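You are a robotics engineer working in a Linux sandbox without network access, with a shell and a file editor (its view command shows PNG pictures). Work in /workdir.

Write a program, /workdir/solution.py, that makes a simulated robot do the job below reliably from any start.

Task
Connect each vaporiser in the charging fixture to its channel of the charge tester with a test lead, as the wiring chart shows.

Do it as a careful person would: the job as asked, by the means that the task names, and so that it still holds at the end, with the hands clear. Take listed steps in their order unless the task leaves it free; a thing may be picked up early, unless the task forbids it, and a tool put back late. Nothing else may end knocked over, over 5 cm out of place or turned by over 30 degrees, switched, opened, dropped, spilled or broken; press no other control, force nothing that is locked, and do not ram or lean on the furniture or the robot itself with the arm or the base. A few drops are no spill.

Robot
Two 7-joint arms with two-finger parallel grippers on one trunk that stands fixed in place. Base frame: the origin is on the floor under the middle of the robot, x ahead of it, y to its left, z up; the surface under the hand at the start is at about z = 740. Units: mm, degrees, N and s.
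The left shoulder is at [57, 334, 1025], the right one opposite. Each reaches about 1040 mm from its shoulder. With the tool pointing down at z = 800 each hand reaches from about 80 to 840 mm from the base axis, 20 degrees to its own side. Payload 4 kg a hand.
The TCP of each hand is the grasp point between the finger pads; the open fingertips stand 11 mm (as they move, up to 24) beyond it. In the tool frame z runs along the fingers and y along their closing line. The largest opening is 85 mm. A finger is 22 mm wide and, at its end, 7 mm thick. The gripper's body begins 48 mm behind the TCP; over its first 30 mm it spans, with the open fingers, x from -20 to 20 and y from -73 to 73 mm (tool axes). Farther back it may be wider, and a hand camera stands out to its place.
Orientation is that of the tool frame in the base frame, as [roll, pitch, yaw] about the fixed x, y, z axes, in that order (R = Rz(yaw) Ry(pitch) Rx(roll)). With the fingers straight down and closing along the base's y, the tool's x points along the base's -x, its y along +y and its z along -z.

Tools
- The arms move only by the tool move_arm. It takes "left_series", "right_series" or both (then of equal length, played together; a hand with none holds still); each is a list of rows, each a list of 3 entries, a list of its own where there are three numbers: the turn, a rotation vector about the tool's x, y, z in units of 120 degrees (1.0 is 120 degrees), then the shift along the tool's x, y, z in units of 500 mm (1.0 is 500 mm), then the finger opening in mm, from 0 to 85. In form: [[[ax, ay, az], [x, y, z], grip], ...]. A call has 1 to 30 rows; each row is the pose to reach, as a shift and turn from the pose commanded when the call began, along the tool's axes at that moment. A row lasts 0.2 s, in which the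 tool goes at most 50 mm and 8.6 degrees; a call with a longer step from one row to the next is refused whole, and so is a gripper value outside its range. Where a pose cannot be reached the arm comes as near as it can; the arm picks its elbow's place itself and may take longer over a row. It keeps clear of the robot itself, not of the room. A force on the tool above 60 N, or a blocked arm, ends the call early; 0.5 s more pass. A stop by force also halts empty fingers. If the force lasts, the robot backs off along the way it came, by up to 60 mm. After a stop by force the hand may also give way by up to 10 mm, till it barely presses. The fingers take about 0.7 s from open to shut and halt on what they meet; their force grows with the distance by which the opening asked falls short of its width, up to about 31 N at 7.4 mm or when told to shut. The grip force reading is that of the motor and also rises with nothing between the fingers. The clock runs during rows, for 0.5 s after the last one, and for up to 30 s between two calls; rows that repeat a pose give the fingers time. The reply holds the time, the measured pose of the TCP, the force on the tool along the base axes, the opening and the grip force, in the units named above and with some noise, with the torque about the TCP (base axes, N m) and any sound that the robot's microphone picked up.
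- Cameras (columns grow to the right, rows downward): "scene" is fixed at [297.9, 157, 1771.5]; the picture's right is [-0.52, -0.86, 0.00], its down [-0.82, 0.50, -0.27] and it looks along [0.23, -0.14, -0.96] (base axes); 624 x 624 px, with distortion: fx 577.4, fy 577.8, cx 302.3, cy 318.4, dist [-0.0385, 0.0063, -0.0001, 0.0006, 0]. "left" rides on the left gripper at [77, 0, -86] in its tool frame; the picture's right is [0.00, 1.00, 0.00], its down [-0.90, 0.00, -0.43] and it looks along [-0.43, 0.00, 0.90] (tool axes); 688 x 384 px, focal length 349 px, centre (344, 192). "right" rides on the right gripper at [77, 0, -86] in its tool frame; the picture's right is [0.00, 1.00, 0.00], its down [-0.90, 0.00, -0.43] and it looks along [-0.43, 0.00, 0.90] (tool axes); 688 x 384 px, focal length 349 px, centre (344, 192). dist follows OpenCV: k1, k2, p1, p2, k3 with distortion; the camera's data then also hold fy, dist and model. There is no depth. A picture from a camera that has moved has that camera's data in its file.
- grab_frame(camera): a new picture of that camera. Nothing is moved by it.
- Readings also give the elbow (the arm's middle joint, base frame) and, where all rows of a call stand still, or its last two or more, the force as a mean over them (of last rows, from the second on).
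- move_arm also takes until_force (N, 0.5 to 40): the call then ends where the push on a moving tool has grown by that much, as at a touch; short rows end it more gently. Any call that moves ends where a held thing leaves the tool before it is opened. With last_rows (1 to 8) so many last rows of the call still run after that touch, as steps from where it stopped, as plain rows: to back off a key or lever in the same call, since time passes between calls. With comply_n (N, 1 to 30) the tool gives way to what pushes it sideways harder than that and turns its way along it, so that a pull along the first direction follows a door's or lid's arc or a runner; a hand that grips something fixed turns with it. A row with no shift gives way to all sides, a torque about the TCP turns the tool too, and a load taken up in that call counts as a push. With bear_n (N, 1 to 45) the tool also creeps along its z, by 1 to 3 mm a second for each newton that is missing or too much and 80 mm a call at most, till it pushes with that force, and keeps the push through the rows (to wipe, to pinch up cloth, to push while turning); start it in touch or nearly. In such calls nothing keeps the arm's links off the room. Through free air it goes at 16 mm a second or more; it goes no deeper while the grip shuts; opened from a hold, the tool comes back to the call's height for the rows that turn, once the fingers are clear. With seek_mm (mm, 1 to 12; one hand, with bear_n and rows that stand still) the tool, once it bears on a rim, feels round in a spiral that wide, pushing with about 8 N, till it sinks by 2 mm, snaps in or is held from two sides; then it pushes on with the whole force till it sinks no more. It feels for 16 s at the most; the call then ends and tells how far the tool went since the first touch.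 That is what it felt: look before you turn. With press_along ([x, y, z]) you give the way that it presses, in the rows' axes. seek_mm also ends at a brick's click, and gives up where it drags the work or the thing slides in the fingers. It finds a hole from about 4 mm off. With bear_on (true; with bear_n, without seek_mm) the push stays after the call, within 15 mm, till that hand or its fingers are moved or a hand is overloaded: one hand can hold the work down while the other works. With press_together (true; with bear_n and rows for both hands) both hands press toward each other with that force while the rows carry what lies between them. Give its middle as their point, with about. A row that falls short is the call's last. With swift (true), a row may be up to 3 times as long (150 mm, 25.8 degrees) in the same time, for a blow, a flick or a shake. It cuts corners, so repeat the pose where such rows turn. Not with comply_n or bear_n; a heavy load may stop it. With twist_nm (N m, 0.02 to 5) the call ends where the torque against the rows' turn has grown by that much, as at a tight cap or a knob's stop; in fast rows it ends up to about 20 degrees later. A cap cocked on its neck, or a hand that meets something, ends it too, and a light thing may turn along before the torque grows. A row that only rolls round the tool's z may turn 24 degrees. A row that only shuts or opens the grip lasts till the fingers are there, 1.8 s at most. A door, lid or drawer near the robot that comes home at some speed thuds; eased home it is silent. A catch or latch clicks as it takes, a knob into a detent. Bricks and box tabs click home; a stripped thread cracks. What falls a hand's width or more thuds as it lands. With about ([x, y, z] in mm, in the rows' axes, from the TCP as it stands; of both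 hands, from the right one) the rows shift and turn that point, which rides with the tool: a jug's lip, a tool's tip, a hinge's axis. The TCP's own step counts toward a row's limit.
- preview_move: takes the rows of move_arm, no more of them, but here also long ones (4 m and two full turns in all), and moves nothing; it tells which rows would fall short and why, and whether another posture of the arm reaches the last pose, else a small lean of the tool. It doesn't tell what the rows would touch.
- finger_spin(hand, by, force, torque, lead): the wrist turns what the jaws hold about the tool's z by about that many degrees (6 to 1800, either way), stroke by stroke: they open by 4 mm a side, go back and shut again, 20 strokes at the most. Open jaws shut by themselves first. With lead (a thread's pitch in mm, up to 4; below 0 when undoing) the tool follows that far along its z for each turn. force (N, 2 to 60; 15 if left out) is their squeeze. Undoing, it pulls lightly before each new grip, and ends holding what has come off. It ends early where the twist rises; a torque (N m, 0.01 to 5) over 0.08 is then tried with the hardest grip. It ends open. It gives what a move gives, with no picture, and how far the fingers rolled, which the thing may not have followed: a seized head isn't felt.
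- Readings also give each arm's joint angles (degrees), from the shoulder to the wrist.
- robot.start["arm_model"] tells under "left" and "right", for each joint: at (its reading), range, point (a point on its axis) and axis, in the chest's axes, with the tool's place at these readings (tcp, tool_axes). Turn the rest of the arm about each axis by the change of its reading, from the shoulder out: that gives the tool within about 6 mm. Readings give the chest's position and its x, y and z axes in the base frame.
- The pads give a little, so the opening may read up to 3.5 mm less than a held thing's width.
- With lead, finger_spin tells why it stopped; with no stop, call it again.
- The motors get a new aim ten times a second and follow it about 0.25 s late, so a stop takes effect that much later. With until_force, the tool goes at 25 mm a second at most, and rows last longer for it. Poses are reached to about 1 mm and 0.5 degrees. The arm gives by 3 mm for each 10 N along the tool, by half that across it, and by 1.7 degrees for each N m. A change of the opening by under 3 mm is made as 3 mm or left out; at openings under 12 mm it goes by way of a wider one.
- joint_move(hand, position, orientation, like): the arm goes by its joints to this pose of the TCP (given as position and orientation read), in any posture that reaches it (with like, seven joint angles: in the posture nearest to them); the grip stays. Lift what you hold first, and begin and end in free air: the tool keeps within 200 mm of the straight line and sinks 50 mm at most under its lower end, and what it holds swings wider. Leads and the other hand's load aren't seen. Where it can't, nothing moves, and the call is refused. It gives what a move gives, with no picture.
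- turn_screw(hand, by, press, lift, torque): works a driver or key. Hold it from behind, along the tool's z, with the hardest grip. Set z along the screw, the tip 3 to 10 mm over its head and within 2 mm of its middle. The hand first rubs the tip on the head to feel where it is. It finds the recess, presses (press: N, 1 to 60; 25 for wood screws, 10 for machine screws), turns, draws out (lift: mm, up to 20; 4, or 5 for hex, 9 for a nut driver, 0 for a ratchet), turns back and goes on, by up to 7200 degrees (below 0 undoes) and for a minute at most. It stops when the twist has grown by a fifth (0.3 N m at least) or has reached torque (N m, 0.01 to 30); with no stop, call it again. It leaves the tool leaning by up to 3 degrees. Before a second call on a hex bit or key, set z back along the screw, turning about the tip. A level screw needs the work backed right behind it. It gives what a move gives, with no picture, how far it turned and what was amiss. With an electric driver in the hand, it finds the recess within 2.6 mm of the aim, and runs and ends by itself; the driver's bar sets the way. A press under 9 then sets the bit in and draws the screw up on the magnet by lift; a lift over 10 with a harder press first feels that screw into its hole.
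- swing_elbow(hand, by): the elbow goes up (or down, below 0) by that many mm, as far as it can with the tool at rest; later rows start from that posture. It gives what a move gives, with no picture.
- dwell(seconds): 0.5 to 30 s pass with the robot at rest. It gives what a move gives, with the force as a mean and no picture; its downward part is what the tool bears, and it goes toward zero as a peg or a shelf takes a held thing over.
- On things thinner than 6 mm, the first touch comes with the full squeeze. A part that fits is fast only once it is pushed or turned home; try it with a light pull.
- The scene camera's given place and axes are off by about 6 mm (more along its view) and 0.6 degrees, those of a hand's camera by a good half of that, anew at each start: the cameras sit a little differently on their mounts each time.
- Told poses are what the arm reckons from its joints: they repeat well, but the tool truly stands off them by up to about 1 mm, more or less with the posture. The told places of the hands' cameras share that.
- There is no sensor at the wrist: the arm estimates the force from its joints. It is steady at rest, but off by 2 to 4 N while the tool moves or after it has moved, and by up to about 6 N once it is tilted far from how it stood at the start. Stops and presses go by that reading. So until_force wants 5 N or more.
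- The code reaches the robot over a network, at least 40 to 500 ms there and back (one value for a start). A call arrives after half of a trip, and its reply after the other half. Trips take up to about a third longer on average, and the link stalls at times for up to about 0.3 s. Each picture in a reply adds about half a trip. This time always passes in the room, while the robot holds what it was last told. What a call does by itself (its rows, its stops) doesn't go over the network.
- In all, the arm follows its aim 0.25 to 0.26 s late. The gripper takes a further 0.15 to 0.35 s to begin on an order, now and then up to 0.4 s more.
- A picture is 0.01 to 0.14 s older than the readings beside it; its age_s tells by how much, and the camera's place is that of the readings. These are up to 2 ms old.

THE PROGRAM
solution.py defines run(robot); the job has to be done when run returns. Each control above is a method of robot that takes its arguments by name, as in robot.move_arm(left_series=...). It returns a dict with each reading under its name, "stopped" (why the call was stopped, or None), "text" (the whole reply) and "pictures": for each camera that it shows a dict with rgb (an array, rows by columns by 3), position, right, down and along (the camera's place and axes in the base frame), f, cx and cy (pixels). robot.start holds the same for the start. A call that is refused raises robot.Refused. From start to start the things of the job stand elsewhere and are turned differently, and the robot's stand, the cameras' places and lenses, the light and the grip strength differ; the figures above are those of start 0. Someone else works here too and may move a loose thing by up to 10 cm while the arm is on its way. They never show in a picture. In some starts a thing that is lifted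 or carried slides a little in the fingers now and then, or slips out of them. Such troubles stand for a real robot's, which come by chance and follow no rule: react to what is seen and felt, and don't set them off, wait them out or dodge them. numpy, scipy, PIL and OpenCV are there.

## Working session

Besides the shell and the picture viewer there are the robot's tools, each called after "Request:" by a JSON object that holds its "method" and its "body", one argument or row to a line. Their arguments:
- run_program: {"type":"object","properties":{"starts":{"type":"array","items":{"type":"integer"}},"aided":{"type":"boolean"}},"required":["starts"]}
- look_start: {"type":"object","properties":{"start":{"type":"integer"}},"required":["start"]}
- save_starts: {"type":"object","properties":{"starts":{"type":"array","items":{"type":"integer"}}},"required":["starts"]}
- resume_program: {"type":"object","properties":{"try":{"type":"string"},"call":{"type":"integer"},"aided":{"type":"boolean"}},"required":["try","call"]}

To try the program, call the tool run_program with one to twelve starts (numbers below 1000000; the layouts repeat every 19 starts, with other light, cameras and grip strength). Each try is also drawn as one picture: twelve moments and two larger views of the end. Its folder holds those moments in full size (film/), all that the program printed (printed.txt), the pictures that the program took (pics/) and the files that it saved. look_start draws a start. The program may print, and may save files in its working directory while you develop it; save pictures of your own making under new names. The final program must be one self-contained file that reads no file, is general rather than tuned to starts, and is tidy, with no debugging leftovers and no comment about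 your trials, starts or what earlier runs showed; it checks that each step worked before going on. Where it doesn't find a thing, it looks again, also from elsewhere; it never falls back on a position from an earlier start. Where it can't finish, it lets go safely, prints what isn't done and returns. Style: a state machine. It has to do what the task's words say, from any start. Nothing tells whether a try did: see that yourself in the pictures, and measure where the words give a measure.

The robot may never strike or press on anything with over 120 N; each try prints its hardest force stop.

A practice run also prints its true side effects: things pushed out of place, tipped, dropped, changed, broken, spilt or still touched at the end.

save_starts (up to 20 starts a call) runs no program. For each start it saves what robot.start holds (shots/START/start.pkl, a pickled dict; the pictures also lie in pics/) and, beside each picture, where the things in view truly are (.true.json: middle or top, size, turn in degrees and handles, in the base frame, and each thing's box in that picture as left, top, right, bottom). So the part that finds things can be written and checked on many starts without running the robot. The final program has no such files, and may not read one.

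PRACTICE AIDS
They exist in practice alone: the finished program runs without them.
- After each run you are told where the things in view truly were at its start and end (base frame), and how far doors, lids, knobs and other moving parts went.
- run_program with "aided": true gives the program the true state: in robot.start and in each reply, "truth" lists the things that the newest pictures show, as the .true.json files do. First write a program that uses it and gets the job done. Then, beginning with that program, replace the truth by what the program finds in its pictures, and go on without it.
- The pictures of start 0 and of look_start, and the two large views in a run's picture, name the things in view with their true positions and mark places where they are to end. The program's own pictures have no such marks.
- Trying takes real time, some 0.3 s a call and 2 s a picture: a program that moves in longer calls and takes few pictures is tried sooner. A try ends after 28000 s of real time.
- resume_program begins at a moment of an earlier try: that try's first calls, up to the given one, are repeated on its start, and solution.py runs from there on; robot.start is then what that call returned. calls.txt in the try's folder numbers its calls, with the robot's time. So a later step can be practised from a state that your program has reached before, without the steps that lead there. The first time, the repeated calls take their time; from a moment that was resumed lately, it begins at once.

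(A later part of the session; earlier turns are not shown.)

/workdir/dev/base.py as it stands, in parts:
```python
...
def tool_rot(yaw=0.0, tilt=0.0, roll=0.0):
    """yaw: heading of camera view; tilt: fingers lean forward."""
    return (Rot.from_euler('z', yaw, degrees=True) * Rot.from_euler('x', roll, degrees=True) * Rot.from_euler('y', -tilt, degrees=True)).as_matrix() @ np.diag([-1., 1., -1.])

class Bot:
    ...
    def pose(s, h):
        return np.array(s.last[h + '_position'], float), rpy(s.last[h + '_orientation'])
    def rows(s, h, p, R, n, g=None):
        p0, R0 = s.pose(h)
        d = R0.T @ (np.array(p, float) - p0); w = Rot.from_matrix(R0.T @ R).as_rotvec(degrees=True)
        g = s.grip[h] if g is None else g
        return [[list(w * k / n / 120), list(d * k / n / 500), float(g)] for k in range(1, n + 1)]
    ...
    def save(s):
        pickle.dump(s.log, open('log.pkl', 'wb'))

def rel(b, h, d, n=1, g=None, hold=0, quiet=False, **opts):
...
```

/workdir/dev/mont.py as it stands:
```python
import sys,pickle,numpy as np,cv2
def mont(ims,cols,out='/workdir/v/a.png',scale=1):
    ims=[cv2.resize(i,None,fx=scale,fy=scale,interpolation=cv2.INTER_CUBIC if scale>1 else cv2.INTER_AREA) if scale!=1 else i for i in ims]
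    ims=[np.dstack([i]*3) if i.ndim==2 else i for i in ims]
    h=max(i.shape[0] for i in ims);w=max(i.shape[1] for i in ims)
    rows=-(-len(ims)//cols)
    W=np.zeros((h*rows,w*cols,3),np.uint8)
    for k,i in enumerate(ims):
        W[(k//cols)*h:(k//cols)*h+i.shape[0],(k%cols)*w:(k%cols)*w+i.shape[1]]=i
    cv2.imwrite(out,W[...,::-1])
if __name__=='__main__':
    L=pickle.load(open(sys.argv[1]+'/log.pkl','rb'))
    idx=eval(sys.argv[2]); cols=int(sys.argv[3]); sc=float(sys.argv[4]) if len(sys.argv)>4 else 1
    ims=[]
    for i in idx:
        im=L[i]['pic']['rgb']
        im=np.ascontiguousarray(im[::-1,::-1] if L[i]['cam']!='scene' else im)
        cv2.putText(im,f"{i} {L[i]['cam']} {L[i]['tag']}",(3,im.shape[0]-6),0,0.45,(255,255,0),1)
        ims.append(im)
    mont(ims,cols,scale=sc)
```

```bash
cd /workdir; R=$(ls -d runs/* | tail -1); grep -v '^shot' $R/printed.txt | cut -c1-200 | sed -n '7,34p'; python3 dev/mont.py $R "[0,1,2,5,4,7,8,9]" 2 1.2
```

```text
left [625.5, 294.6, 772.1] [179.8, 0.1, -180.0] [-1.2, -0.3, -0.4] [-0.06, -0.22, -0.07] 0.0 29.4 ['stopped in row 8 (left hand): the force on the tool changed '] [] 6.6
left [625.6, 294.6, 772.0] [179.8, 0.2, -180.0] [-1.5, -0.2, 2.0] [-0.07, -0.21, -0.07] 0.0 26.9 [] [] 7.8
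left [616.4, 293.9, 772.0] [179.9, 0.3, -180.0] [0.3, 0.2, 1.8] [-0.17, -0.16, 0.01] 0.0 26.9 [] [] 9.0
([629.0, 294.0, 744.0], -1.0, 90)
left [605.2, 294.4, 770.8] [179.9, 0.2, -180.0] [0.0, -0.6, -0.5] [0.0, -0.01, -0.03] 0.0 29.2 [] [] 10.3
([628.0, 294.0, 744.0], 0.0, 90)
left [595.1, 294.1, 770.4] [179.9, 0.2, -180.0] [-0.5, -1.3, -0.3] [0.08, -0.13, 0.02] 0.0 28.7 [] [] 11.7
([628.0, 294.0, 744.0], 0.0, 90)
left [585.7, 294.1, 770.7] [179.8, 0.2, -180.0] [-0.6, -0.4, -1.4] [0.09, -0.13, -0.07] 0.0 29.0 [] [] 13.0
([628.0, 294.0, 744.0], 0.0, 90)
left [585.7, 294.5, 810.5] [179.9, 0.2, -180.0] [-1.1, -1.4, -1.5] [0.15, -0.2, -0.05] 0.0 29.1 [] [] 14.5
right [617.9, -165.1, 772.9] [-179.9, 0.0, 179.9] [0.4, -1.2, 1.4] [0.23, 0.02, 0.14] 0.0 27.4 ['stopped in row 8 (right hand): the force on the tool changed'] [] 16.9
right [618.0, -165.0, 772.8] [-179.9, 0.0, 179.9] [0.1, -1.3, 3.7] [0.24, -0.02, 0.12] 0.0 26.9 [] [] 18.1
right [607.7, -165.3, 773.0] [-179.9, 0.1, 179.9] [3.3, -1.4, 3.2] [0.33, 0.18, 0.06] 0.0 26.9 [] [] 19.3
([620.0, -165.0, 744.0], 179.0, 90)
right [595.3, -165.5, 772.0] [-179.8, -0.2, 179.9] [1.8, -1.5, 3.5] [0.33, 0.55, 0.09] 0.0 29.6 [] [] 20.6
([613.0, -165.0, 750.0], 179.0, 90)
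right [588.2, -165.1, 770.7] [-179.9, -0.1, 179.9] [2.0, -1.5, 0.9] [0.28, 0.31, 0.09] 0.0 29.7 [] [] 22.8
([621.0, -166.0, 744.0], 179.0, 90)
right [577.5, -165.1, 770.5] [-179.9, 0.0, 179.9] [2.8, -0.9, 1.8] [0.21, 0.19, 0.03] 0.0 29.7 [] [] 24.1
([621.0, -166.0, 744.0], 179.0, 90)
right [577.6, -165.0, 811.2] [-179.9, 0.0, 179.9] [-0.3, -1.2, 1.7] [0.24, -0.16, 0.08] 0.0 29.4 [] [] 25.6
[([389.0, 181.0, 744.0], 11.0, 90), ([461.0, 271.0, 744.0], -9.0, 90), ([613.0, 213.0, 744.0], -7.0, 90), ([551.0, 267.0, 744.0], -4.0, 90), ([628.0, 294.0, 744.0], 0.0, 90)] [([472.0, -269.0, 744.0],
move 2 1.13 [] None 27.5
    left [627.7 292.2 867.6] [-0.3 -0.3 -0.4] [-0.2 -0.   0. ] [-1.7, -0.1, -0.4] 22.1 0.1 [-8.9, 46.7, -24.3, 73.7, 19.3, 63.5, 162.8]
    right [ 620.9 -161.9  867.2] [-0.17  0.1  -0.8 ] [-0.1  0.1 -0.1] [-0.1, -1.8, 1.2] 26.0 0.1 [-0.4, 51.6, -36.4, 69.0, 30.0, 68.6, 143.7]
move 12 1.93 [] None 30.6
    left [628.4 292.8 869.3] [0.4 0.3 1.3] [-0.   0.   0.2] [-0.2, -1.7, -0.2] 22.1 0.0 [2.9, 44.1, -1.2, 74.1, 1.0, 61.8, 85.6]
```

View /workdir/v/a.png

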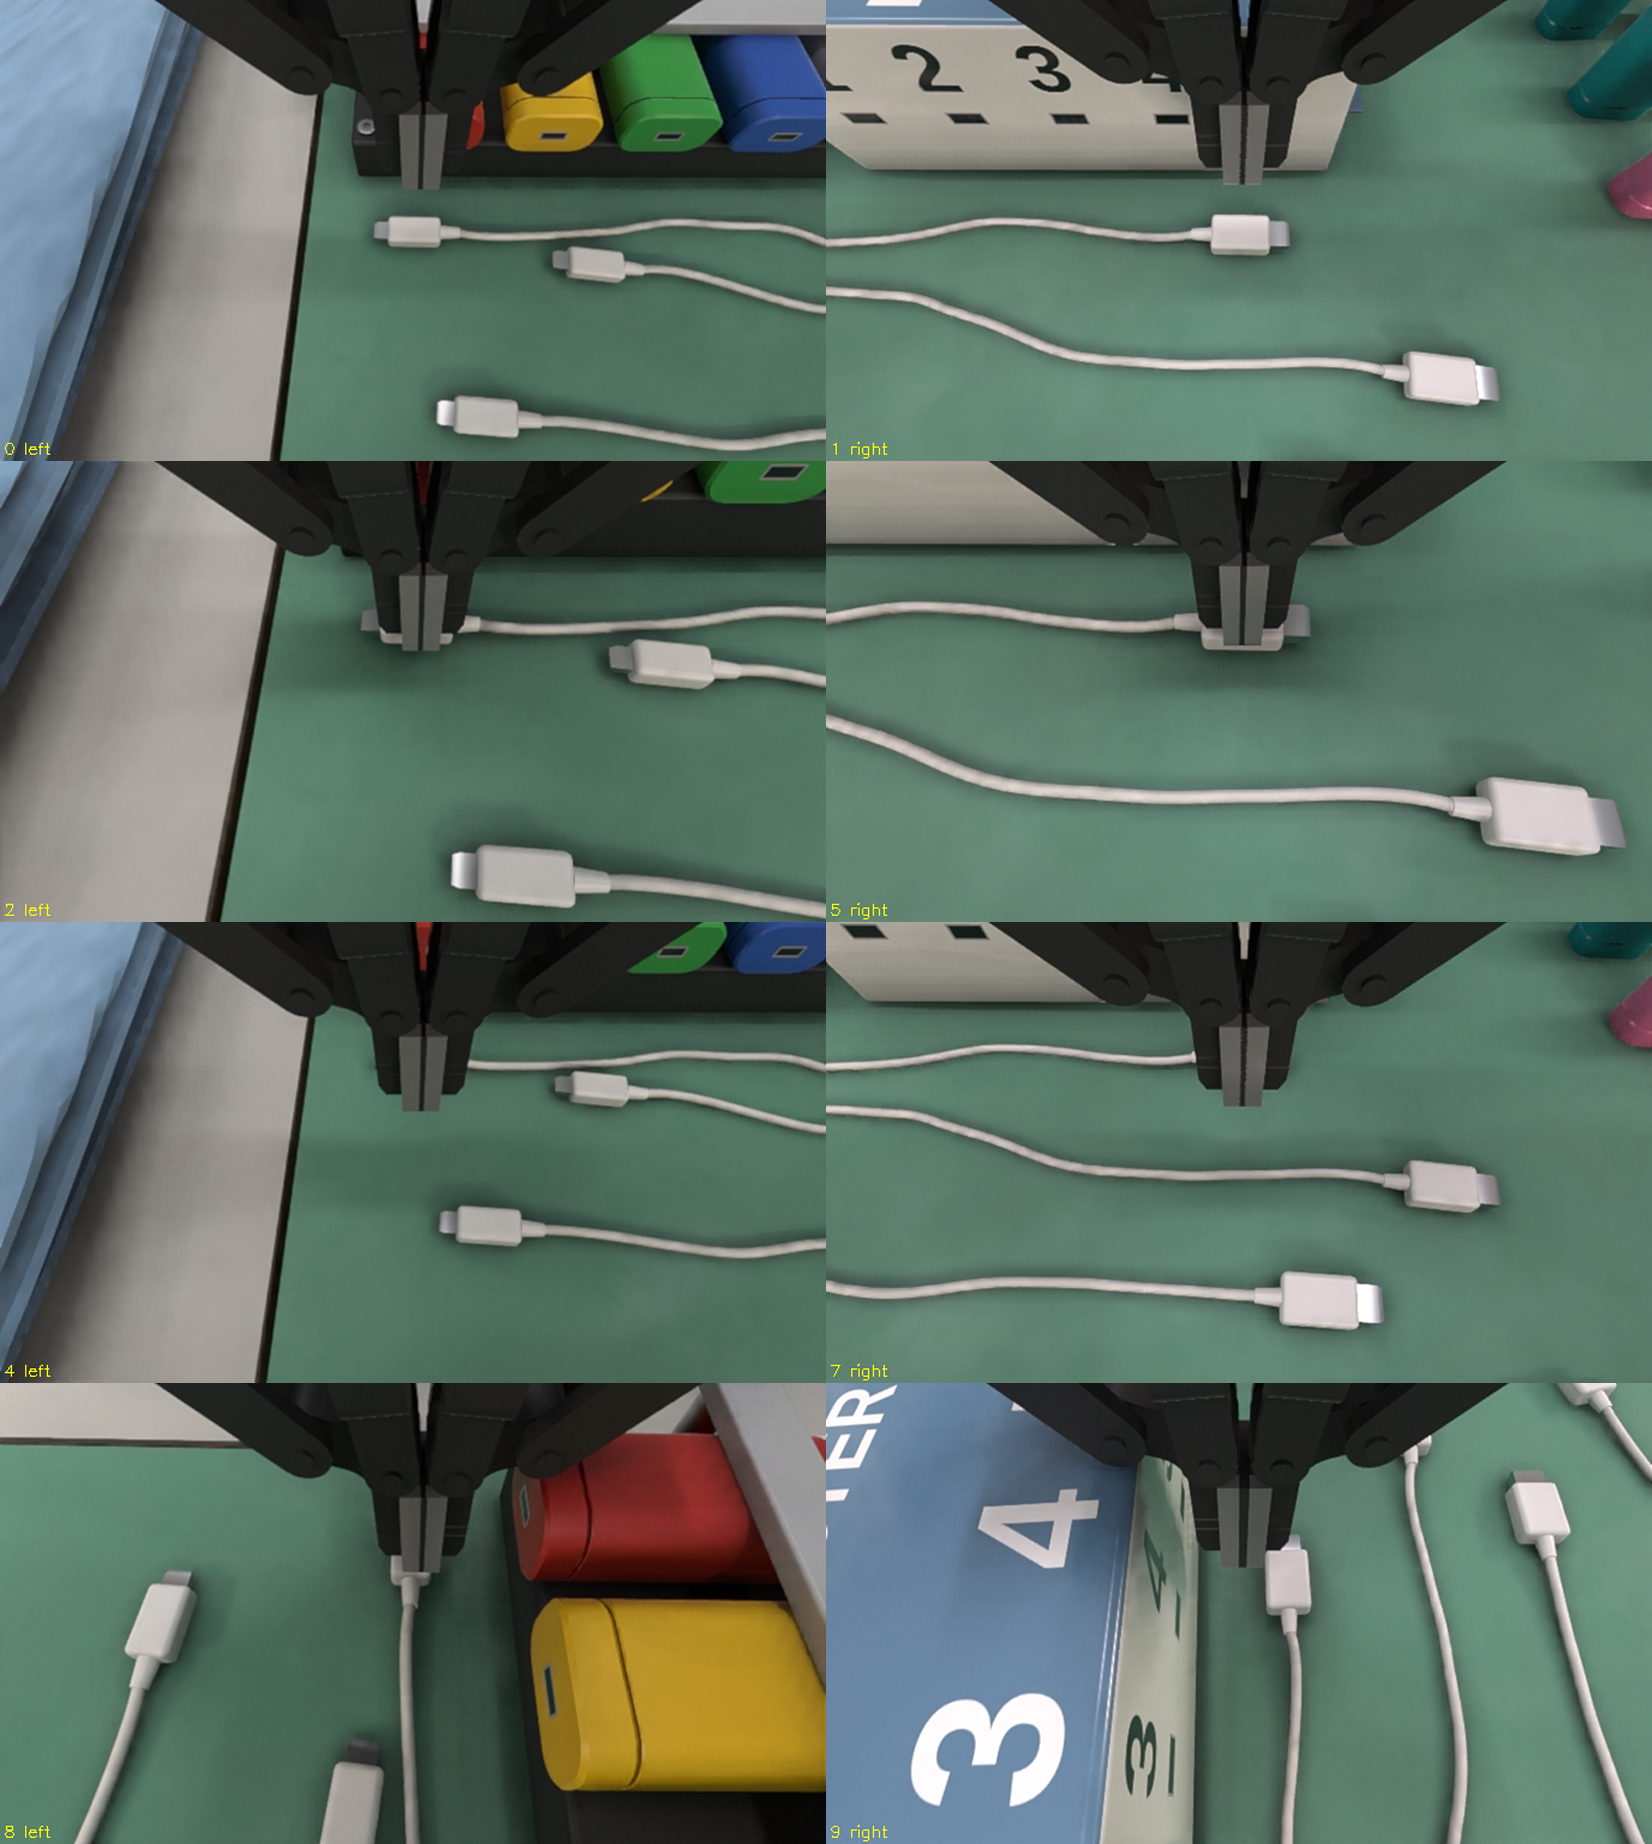

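```bash
cd /workdir; grep -v '^shot' runs/007_start14/printed.txt | cut -c1-250 | sed -n '35,48p'; cat dev/base.py > solution.py; cat >> solution.py <<'EOF'

def run(robot):
    b = Bot(robot)
    b.last = robot.dwell(seconds=0.5)
    b.grip = {'left': 0, 'right': 0}
    for h, c in (('left', [582, 237.8, 801.3]), ('right', [580, -53.2, 800.5])):
        c = np.array(c)
        for dy, dz in [(0.5, 0.5), (-2, 0), (0, -2), (0, 2.5), (2, -2), (0, -3.5), (0, 3.5)]:
            t = c + [0, dy, dz]
            for i in range(2):
                b.last = robot.move_arm(**{h + '_series': b.rows(h, t, tool_rot(0), 1) * 2})
            print('offset', dy, dz, b.pose(h)[0], b.last['clock'])
            L = rel(b, h, [0, 0, 0], 2, bear_n=28, seek_mm=4, press_along=[-1, 0, 0])
            print('   ', [l for l in L['text'].split('\n') if not l.startswith(('left', 'right', 'chest', 'clock'))])
            rel(b, h, [-45, 0, 0], 10, until_force=40)
    b.save()
EOF
```

```text
    right [ 621.  -161.4  867.9] [-0.07  0.6  -0.1 ] [-0.1 -0.1 -0.2] [1.2, -2.3, 1.2] 26.0 0.0 [9.2, 47.3, -15.2, 69.6, 12.4, 64.6, 63.9]
move 5 1.56 [] None 32.9
    left [627.5 292.6 777.7] [-0.5  0.1 -0.3] [0. 0. 0.] [-0.3, 0.0, -0.8] 22.1 0.1 [2.7, 51.4, -1.7, 78.5, 1.7, 50.2, 85.2]
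    right [ 624.3 -162.1  804.2] [ 3.23 -0.1  26.2 ] [ 0.64 -4.11  0.17] [-16.9, -7.5, 41.7] 24.7 0.0 [9.3, 49.9, -13.9, 77.9, 14.8, 49.9, 62.0]
move 1 0.88 [] stopped in row 2 (right hand): the force on the tool passed its limit at 73 N (the readings are from after the stop); the commanded pose is now the measured one 33.8
    left [628.8 292.9 775.7] [0.8 0.4 7.7] [ 0.  -0.1  0. ] [-1.3, -0.7, 0.7] 22.1 0.0 [2.7, 51.5, -1.8, 78.6, 1.8, 49.8, 85.1]
    right [ 624.1 -161.3  804.4] [ 3.03  0.7  36.4 ] [ 0.73 -4.51  0.17] [-4.4, -1.1, 4.6] 25.5 0.1 [9.3, 49.6, -13.9, 78.6, 14.9, 49.1, 61.7]
move 1 1.14 [] stopped in row 3 (right hand): the force on the tool passed its limit at 60 N (the readings are from after the stop); the commanded pose is now the measured one 35.0
    left [631.2 292.8 774.2] [3.2 0.3 6.2] [-0.1 -1.1  0.1] [-0.4, -0.7, -1.3] 0.0 29.9 [2.5, 51.3, -1.9, 79.4, 1.9, 48.2, 85.0]
    right [ 635.4 -161.   804.4] [14.33  1.   36.4 ] [ 0.92 -4.22 -0.24] [-5.2, -1.6, 5.8] 0.0 0.1 [9.0, 50.9, -14.2, 75.6, 14.7, 51.0, 62.2]
move 4 1.68 [] None 37.5
    left [607.3 287.7 828. ] [-0.7  0.2  0. ] [-0.1  0.1  0.2] [-0.6, 0.2, -0.9] 0.0 29.8 [2.8, 44.8, -2.4, 81.6, 2.0, 53.7, 84.1]
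    right [ 603.  -157.5  828.2] [ 1.93 -0.5   0.2 ] [-0.1  0.2  0.2] [1.6, -2.6, -0.7] 0.0 0.1 [9.4, 48.5, -15.4, 75.8, 13.7, 57.8, 63.0]
left [606.7, 289.8, 828.1] [179.9, -0.1, -89.8] [-1.2, -0.4, -0.2] [0.08, -0.29, 0.01] 0.0 29.2 ['stops so far: 2, the hardest at 73 N'] [] 39.2
```

Request:
{"method": "resume_program", "body": {
  "try": "runs/004_start0",
  "call": 25,
  "aided": true
}}

```text
start 0: the program crashed; ended at 42 s after 6 calls; force stops 0; side effects: test lead a is still touched; test lead b is still touched; picture: runs/008_start0/film.png
truly, at the start (base frame, mm): test lead middle [401.0, -39.0, 742.0]; small plug middle [362.0, 185.0, 744.0], turned 5.0 degrees; large plug middle [435.0, -266.0, 744.0], turned -171.0 degrees; test lead middle [374.0, -27.0, 743.0]; small plug middle [403.0, 200.0, 744.0], turned 0.0 degrees; large plug middle [357.0, -256.0, 744.0], turned 174.0 degrees; test lead middle [454.0, -14.0, 742.0]; small plug middle [437.0, 214.0, 744.0], turned 4.0 degrees; large plug middle [473.0, -244.0, 744.0], turned -176.0 degrees; test lead middle [505.0, 62.0, 742.0]; small plug middle [504.0, 291.0, 744.0], turned 0.0 degrees; large plug middle [506.0, -169.0, 744.0], turned -180.0 degrees; test lead middle [538.0, -1.0, 742.0]; small plug middle [556.0, 227.0, 744.0], turned -5.0 degrees; large plug middle [519.0, -231.0, 744.0], turned 175.0 degrees; pink vaporiser middle [592.0, -365.0, 795.0], turned -96.0 degrees
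truly, at the end (base frame, mm): test lead middle [401.0, -39.0, 742.0]; small plug middle [362.0, 185.0, 744.0], turned 5.0 degrees; large plug middle [435.0, -266.0, 744.0], turned -171.0 degrees; test lead middle [374.0, -27.0, 743.0]; small plug middle [403.0, 200.0, 744.0], turned 0.0 degrees; large plug middle [357.0, -256.0, 744.0], turned 174.0 degrees; test lead middle [454.0, -14.0, 742.0]; small plug middle [437.0, 214.0, 744.0], turned 5.0 degrees; large plug middle [473.0, -244.0, 744.0], turned -176.0 degrees; test lead middle [501.0, 62.0, 742.0]; small plug middle [504.0, 291.0, 744.0], turned 0.0 degrees; large plug middle [506.0, -169.0, 744.0], turned -180.0 degrees; test lead middle [470.0, 99.0, 761.0]; small plug middle [549.0, 238.0, 782.0], turned -90.0 degrees; large plug middle [576.0, -49.0, 780.0], turned -90.0 degrees; folded work shirt middle [616.0, 558.0, 769.0], turned -89.0 degrees
offset 0.5 0.5 [582.2 238.  802.2] 28.0
left [596.9, 237.8, 803.3] [179.8, -9.2, 179.9] [-1.2, -0.6, -2.2] [0.02, -0.08, -0.02] 12.9 30.8 ['the left tool went since the first touch: [9.0, -0.5, 1.8]', 'heard: snap', 'stopped in row 2 (left hand): it sank and bears again, or is'] [([593.0, 238.0, 782.0], -90.0, 82)] 39.4
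    ['the left tool went since the first touch: [9.0, -0.5, 1.8]', 'heard: snap', 'stopped in row 2 (left hand): it sank and bears again, or is held from two sides; the commanded pose is now the measured one']
left [552.7, 238.0, 803.5] [179.8, -9.3, 180.0] [2.8, 0.8, 0.0] [-0.25, 0.43, 0.0] 12.9 30.8 ['heard: pop'] [([549.0, 238.0, 783.0], -90.0, 81)] 42.1
Traceback (most recent call last):
  File "solution.py", line 69, in run
    b.last = robot.move_arm(**{h + '_series': b.rows(h, t, tool_rot(0), 1) * 2})
             ~~~~~~~~~~~~~~^^^^^^^^^^^^^^^^^^^^^^^^^^^^^^^^^^^^^^^^^^^^^^^^^^^^^
Refused: row 1 steps farther than a row can; nothing moved
```

```bash
cd /workdir; cat $(ls -d runs/* | tail -1)/printed.txt | cut -c1-330 | head -40
```

```text
offset 0.5 0.5 [582.2 238.  802.2] 28.0
left [596.9, 237.8, 803.3] [179.8, -9.2, 179.9] [-1.2, -0.6, -2.2] [0.02, -0.08, -0.02] 12.9 30.8 ['the left tool went since the first touch: [9.0, -0.5, 1.8]', 'heard: snap', 'stopped in row 2 (left hand): it sank and bears again, or is'] [([593.0, 238.0, 782.0], -90.0, 82)] 39.4
    ['the left tool went since the first touch: [9.0, -0.5, 1.8]', 'heard: snap', 'stopped in row 2 (left hand): it sank and bears again, or is held from two sides; the commanded pose is now the measured one']
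left [552.7, 238.0, 803.5] [179.8, -9.3, 180.0] [2.8, 0.8, 0.0] [-0.25, 0.43, 0.0] 12.9 30.8 ['heard: pop'] [([549.0, 238.0, 783.0], -90.0, 81)] 42.1
Traceback (most recent call last):
  File "solution.py", line 69, in run
    b.last = robot.move_arm(**{h + '_series': b.rows(h, t, tool_rot(0), 1) * 2})
             ~~~~~~~~~~~~~~^^^^^^^^^^^^^^^^^^^^^^^^^^^^^^^^^^^^^^^^^^^^^^^^^^^^^
Refused: row 1 steps farther than a row can; nothing moved
```

```bash
cd /workdir; ls; ls dev runs v | head -80; cat dev/base.py; cat dev/geo.py; cat dev/mont.py
```

```text
dev
pics
runs
shots
solution.py
start0
v
dev:
base.py
geo.py
mont.py

runs:
003_start0
004_start0
005_start0
006_start0
007_start14
008_start0

v:
a.png
b.png
hand0.png
hand12.png
hand16.png
hand4.png
hand8.png
scene0.png
scene12.png
scene18.png
scene6.png
import math, time, pickle
import numpy as np
import cv2
from scipy.spatial.transform import Rotation as Rot

def rpy(o):
    return Rot.from_euler('xyz', o, degrees=True).as_matrix()

def tool_rot(yaw=0.0, tilt=0.0, roll=0.0):
    """yaw: heading of camera view; tilt: fingers lean forward."""
    return (Rot.from_euler('z', yaw, degrees=True) * Rot.from_euler('x', roll, degrees=True) * Rot.from_euler('y', -tilt, degrees=True)).as_matrix() @ np.diag([-1., 1., -1.])

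class Bot:
    def __init__(s, robot):
        s.r = robot; s.last = robot.start; s.grip = {'left': 85., 'right': 85.}; s.log = []
    def pose(s, h):
        return np.array(s.last[h + '_position'], float), rpy(s.last[h + '_orientation'])
    def rows(s, h, p, R, n, g=None):
        p0, R0 = s.pose(h)
        d = R0.T @ (np.array(p, float) - p0); w = Rot.from_matrix(R0.T @ R).as_rotvec(degrees=True)
        g = s.grip[h] if g is None else g
        return [[list(w * k / n / 120), list(d * k / n / 500), float(g)] for k in range(1, n + 1)]
    def steps(s, h, p, R, step=45., turn=8.):
        p0, R0 = s.pose(h)
        return max(1, math.ceil(np.linalg.norm(np.array(p) - p0) / step), math.ceil(np.degrees(Rot.from_matrix(R0.T @ R).magnitude()) / turn))
    def go(s, step=45., hold=0, opts={}, **t):
        n = max(s.steps(h, v[0], v[1], step) for h, v in t.items())
        kw = {}
        for h, v in t.items():
            if len(v) > 2: s.grip[h] = v[2]
            r = s.rows(h, v[0], v[1], min(n, 30))
            kw[h + '_series'] = r + [r[-1]] * hold
        t0 = time.time()
        s.last = s.r.move_arm(**kw, **opts)
        print('move', n, round(time.time() - t0, 2), list(s.last.get('pictures', {})), s.last['stopped'], s.last['clock'])
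        for h, v in t.items():
            p, R = s.pose(h)
            print('   ', h, p, np.round(p - v[0], 2), np.round(Rot.from_matrix(R @ v[1].T).as_rotvec(degrees=True), 2), s.last[h + '_wrist_force'], s.last[h + '_gripper_width'], s.last[h + '_grasp_force'], s.last[h + '_joint angles'])
        return s.last
    def shot(s, cam, tag=''):
        t0 = time.time()
        r = s.r.grab_frame(camera=cam)
        s.log.append(dict(tag=tag, cam=cam, pic=r['pictures'][cam], state={k: v for k, v in s.last.items() if k != 'pictures'}, truth=r.get('truth')))
        print('shot', len(s.log) - 1, cam, tag, round(time.time() - t0, 2))
        return r
    def save(s):
        pickle.dump(s.log, open('log.pkl', 'wb'))

def rel(b, h, d, n=1, g=None, hold=0, quiet=False, **opts):
    p, R = b.pose(h)
    if g is not None: b.grip[h] = g
    d = R.T @ np.array(d, float)
    rows = [[[0, 0, 0], list(d * k / n / 500), b.grip[h]] for k in range(1, n + 1)]
    b.last = b.r.move_arm(**{h + '_series': rows + [rows[-1]] * hold}, **opts)
    L = b.last
    extra = [l[:60] for l in L['text'].split('\n') if not l.startswith(('left', 'right', 'chest', 'clock'))]
    if not quiet: print(h, L[h + '_position'], L[h + '_orientation'], L[h + '_wrist_force'], L[h + '_torque'], L[h + '_gripper_width'], L[h + '_grasp_force'], extra, [(t['centre'], t['yaw'], t['tilt']) for t in L.get('truth', []) if 'plug' in t['name'] and t['centre'][2] > 760 and (t['name'][0] == 's') == (h == 'left')], L['clock'])
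    return L
import numpy as np, cv2, pickle
from mont import mont
def axes(p): return np.array([p['right'],p['down'],p['along']],float)
def proj(p,X):
    c=(np.asarray(X,float)-p['position'])@axes(p).T
    x=c[...,0]/c[...,2];y=c[...,1]/c[...,2]
    if 'dist' in p:
        k1,k2,p1,p2,k3=p['dist'];r2=x*x+y*y;g=1+k1*r2+k2*r2**2+k3*r2**3
        x,y=x*g+2*p1*x*y+p2*(r2+2*x*x),y*g+p1*(r2+2*y*y)+2*p2*x*y
    return np.stack([p['cx']+p['f']*x,p['cy']+p.get('fy',p['f'])*y],-1)
def ray(p,uv):
    uv=np.asarray(uv,float)
    d=np.stack([(uv[...,0]-p['cx'])/p['f'],(uv[...,1]-p['cy'])/p['f'],np.ones(uv.shape[:-1])],-1)@axes(p)
    return d/np.linalg.norm(d,axis=-1,keepdims=True)
def hit(p,uv,ax,val):
    d=ray(p,uv);t=(val-p['position'][ax])/d[...,ax]
    return p['position']+d*t[...,None]
def tri(obs):
    A=np.zeros((3,3));b=np.zeros(3)
    for p,uv in obs:
        d=ray(p,uv);M=np.eye(3)-np.outer(d,d);A+=M;b+=M@p['position']
    return np.linalg.solve(A,b)
def rect(p,o,u,v,nu,nv):
    g=np.asarray(o,float)+np.arange(nu)[None,:,None]*np.asarray(u,float)+np.arange(nv)[:,None,None]*np.asarray(v,float)
    m=proj(p,g).astype(np.float32)
    return cv2.remap(p['rgb'],m[...,0],m[...,1],cv2.INTER_CUBIC)
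def grid(im,step,col=(255,255,0)):
    im=im.copy()
    for i in range(0,im.shape[1],step): im[:6,i]=col; im[::step,i]=col
    for i in range(0,im.shape[0],step): im[i,:6]=col
    return im
import sys,pickle,numpy as np,cv2
def mont(ims,cols,out='/workdir/v/a.png',scale=1):
    ims=[cv2.resize(i,None,fx=scale,fy=scale,interpolation=cv2.INTER_CUBIC if scale>1 else cv2.INTER_AREA) if scale!=1 else i for i in ims]
    ims=[np.dstack([i]*3) if i.ndim==2 else i for i in ims]
    h=max(i.shape[0] for i in ims);w=max(i.shape[1] for i in ims)
    rows=-(-len(ims)//cols)
    W=np.zeros((h*rows,w*cols,3),np.uint8)
    for k,i in enumerate(ims):
        W[(k//cols)*h:(k//cols)*h+i.shape[0],(k%cols)*w:(k%cols)*w+i.shape[1]]=i
    cv2.imwrite(out,W[...,::-1])
if __name__=='__main__':
    L=pickle.load(open(sys.argv[1]+'/log.pkl','rb'))
    idx=eval(sys.argv[2]); cols=int(sys.argv[3]); sc=float(sys.argv[4]) if len(sys.argv)>4 else 1
    ims=[]
    for i in idx:
        im=L[i]['pic']['rgb']
        im=np.ascontiguousarray(im[::-1,::-1] if L[i]['cam']!='scene' else im)
        cv2.putText(im,f"{i} {L[i]['cam']} {L[i]['tag']}",(3,im.shape[0]-6),0,0.45,(255,255,0),1)
        ims.append(im)
    mont(ims,cols,scale=sc)
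```

View /workdir/start0/pics/000_scene.png

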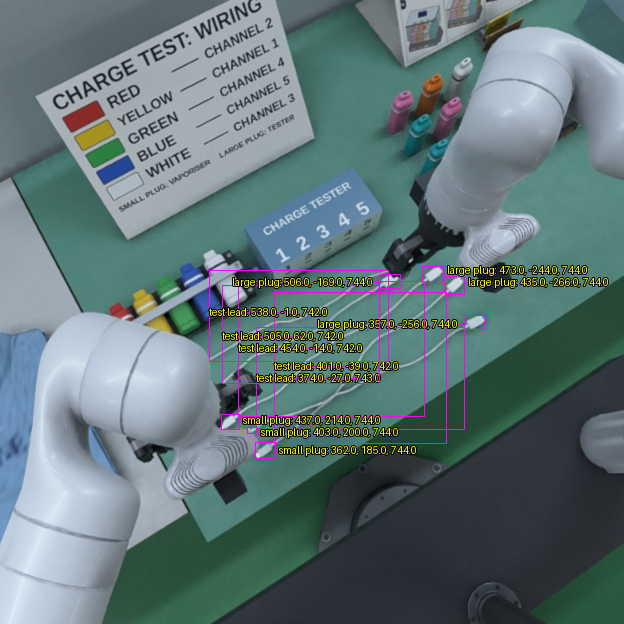

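```bash
cd /workdir; for r in runs/*; do python3 - <<E
import pickle,os
p='$r/log.pkl'
if os.path.exists(p):
    L=pickle.load(open(p,'rb')); print('$r',[(i,l['cam'],l['tag']) for i,l in enumerate(L)])
E
done; python3 -c "
import json
print(json.dumps(json.load(open('shots/0/pics/000_left.true.json')))[:3000])"
```

```text
runs/003_start0 [(0, 'left', ''), (1, 'right', ''), (2, 'left', ''), (3, 'right', ''), (4, 'scene', ''), (5, 'left', ''), (6, 'right', ''), (7, 'left', ''), (8, 'right', ''), (9, 'left', ''), (10, 'right', ''), (11, 'left', ''), (12, 'right', ''), (13, 'scene', '')]
runs/004_start0 [(0, 'left', ''), (1, 'right', ''), (2, 'left', ''), (3, 'right', ''), (4, 'left', ''), (5, 'right', ''), (6, 'left', ''), (7, 'right', ''), (8, 'left', ''), (9, 'right', ''), (10, 'left', ''), (11, 'right', ''), (12, 'scene', ''), (13, 'left', ''), (14, 'right', '')]
runs/005_start0 [(0, 'left', ''), (1, 'left', ''), (2, 'left', ''), (3, 'left', ''), (4, 'left', ''), (5, 'left', ''), (6, 'left', ''), (7, 'left', ''), (8, 'left', ''), (9, 'left', ''), (10, 'right', ''), (11, 'right', ''), (12, 'right', ''), (13, 'right', ''), (14, 'right', ''), (15, 'right', ''), (16, 'right', ''), (17, 'right', ''), (18, 'right', ''), (19, 'right', '')]
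runs/006_start0 []
runs/007_start14 [(0, 'left', ''), (1, 'right', ''), (2, 'left', ''), (3, 'left', ''), (4, 'left', ''), (5, 'right', ''), (6, 'right', ''), (7, 'right', ''), (8, 'left', ''), (9, 'right', ''), (10, 'left', ''), (11, 'right', ''), (12, 'scene', ''), (13, 'left', ''), (14, 'right', ''), (15, 'scene', ''), (16, 'left', ''), (17, 'right', ''), (18, 'scene', '')]
{"time_s": 0.0, "things": [{"name": "test lead", "centre": [401.0, -39.0, 742.0], "corners": [[364.0, 166.0, 744.0], [431.0, -245.0, 744.0], [431.0, -245.0, 744.0], [364.0, 166.0, 744.0]], "top_z": 744.0, "box": [0, 55, 299, 113]}, {"name": "small plug", "centre": [362.0, 185.0, 744.0], "size": [13.0, 8.0, 40.0], "yaw": 5.0, "tilt": 90, "foot_top_z": [740.0, 748.0], "box": [299, 47, 334, 62]}, {"name": "large plug", "centre": [435.0, -266.0, 744.0], "size": [17.0, 9.0, 44.0], "yaw": -171.0, "tilt": 90, "foot_top_z": [740.0, 749.0]}, {"name": "test lead", "centre": [374.0, -27.0, 743.0], "corners": [[359.0, -236.0, 744.0], [359.0, -236.0, 744.0], [403.0, 182.0, 744.0], [403.0, 182.0, 744.0]], "top_z": 745.0, "box": [0, 46, 314, 93]}, {"name": "small plug", "centre": [403.0, 200.0, 744.0], "size": [13.0, 8.0, 40.0], "yaw": 0.0, "tilt": 90, "foot_top_z": [740.0, 748.0], "box": [314, 85, 348, 97]}, {"name": "large plug", "centre": [357.0, -256.0, 744.0], "size": [17.0, 9.0, 44.0], "yaw": 174.0, "tilt": 90, "foot_top_z": [740.0, 749.0]}, {"name": "test lead", "centre": [454.0, -14.0, 742.0], "corners": [[438.0, 196.0, 744.0], [471.0, -223.0, 744.0], [471.0, -223.0, 744.0], [438.0, 196.0, 744.0]], "top_z": 744.0, "box": [0, 117, 327, 150]}, {"name": "small plug", "centre": [437.0, 214.0, 744.0], "size": [13.0, 8.0, 40.0], "yaw": 4.0, "tilt": 90, "foot_top_z": [740.0, 748.0], "box": [327, 113, 359, 126]},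 {"name": "large plug", "centre": [473.0, -244.0, 744.0], "size": [17.0, 9.0, 44.0], "yaw": -176.0, "tilt": 90, "foot_top_z": [740.0, 749.0]}, {"name": "test lead", "centre": [505.0, 62.0, 742.0], "corners": [[504.0, 272.0, 744.0], [506.0, -148.0, 744.0], [506.0, -148.0, 744.0], [504.0, 272.0, 744.0]], "top_z": 744.0, "box": [68, 164, 387, 179]}, {"name": "small plug", "centre": [504.0, 291.0, 744.0], "size": [13.0, 8.0, 40.0], "yaw": 0.0, "tilt": 90, "foot_top_z": [740.0, 748.0], "box": [386, 164, 417, 175]}, {"name": "large plug", "centre": [506.0, -169.0, 744.0], "size": [17.0, 9.0, 44.0], "yaw": -180.0, "tilt": 90, "foot_top_z": [740.0, 749.0], "box": [34, 166, 70, 180]}, {"name": "test lead", "centre": [538.0, -1.0, 742.0], "corners": [[521.0, -210.0, 744.0], [521.0, -210.0, 744.0], [554.0, 208.0, 744.0], [554.0, 208.0, 744.0]], "top_z": 744.0, "box": [25, 182, 338, 206]}, {"name": "small plug", "centre": [556.0, 227.0, 744.0], "size": [13.0, 8.0, 40.0], "yaw": -5.0, "tilt": 90, "foot_top_z": [740.0, 748.0], "box": [338, 200, 367, 211]}, {"name": "large plug", "centre": [519.0, -231.0, 744.0], "size": [17.0, 9.0, 44.0], "yaw": 175.0, "tilt": 90, "foot_top_z": [740.0, 749.0], "box": [0, 175, 26, 190]}, {"name": "pink vaporiser", "centre": [592.0, -365.0, 795.0], "size": [38.0, 24.0, 109.0], "yaw": -96.0, "tilt": 0, "foot_top_z": [740.0, 849.0]}]}
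```

```bash
cd /workdir; python3 dev/mont.py runs/003_start0 "[0,1,2,3,5,6,7,8]" 2 1; cp v/a.png v/b.png; python3 dev/mont.py runs/004_start0 "[0,1,2,3,4,5,8,9,10,11]" 2 1
```

```text
(no output)
```

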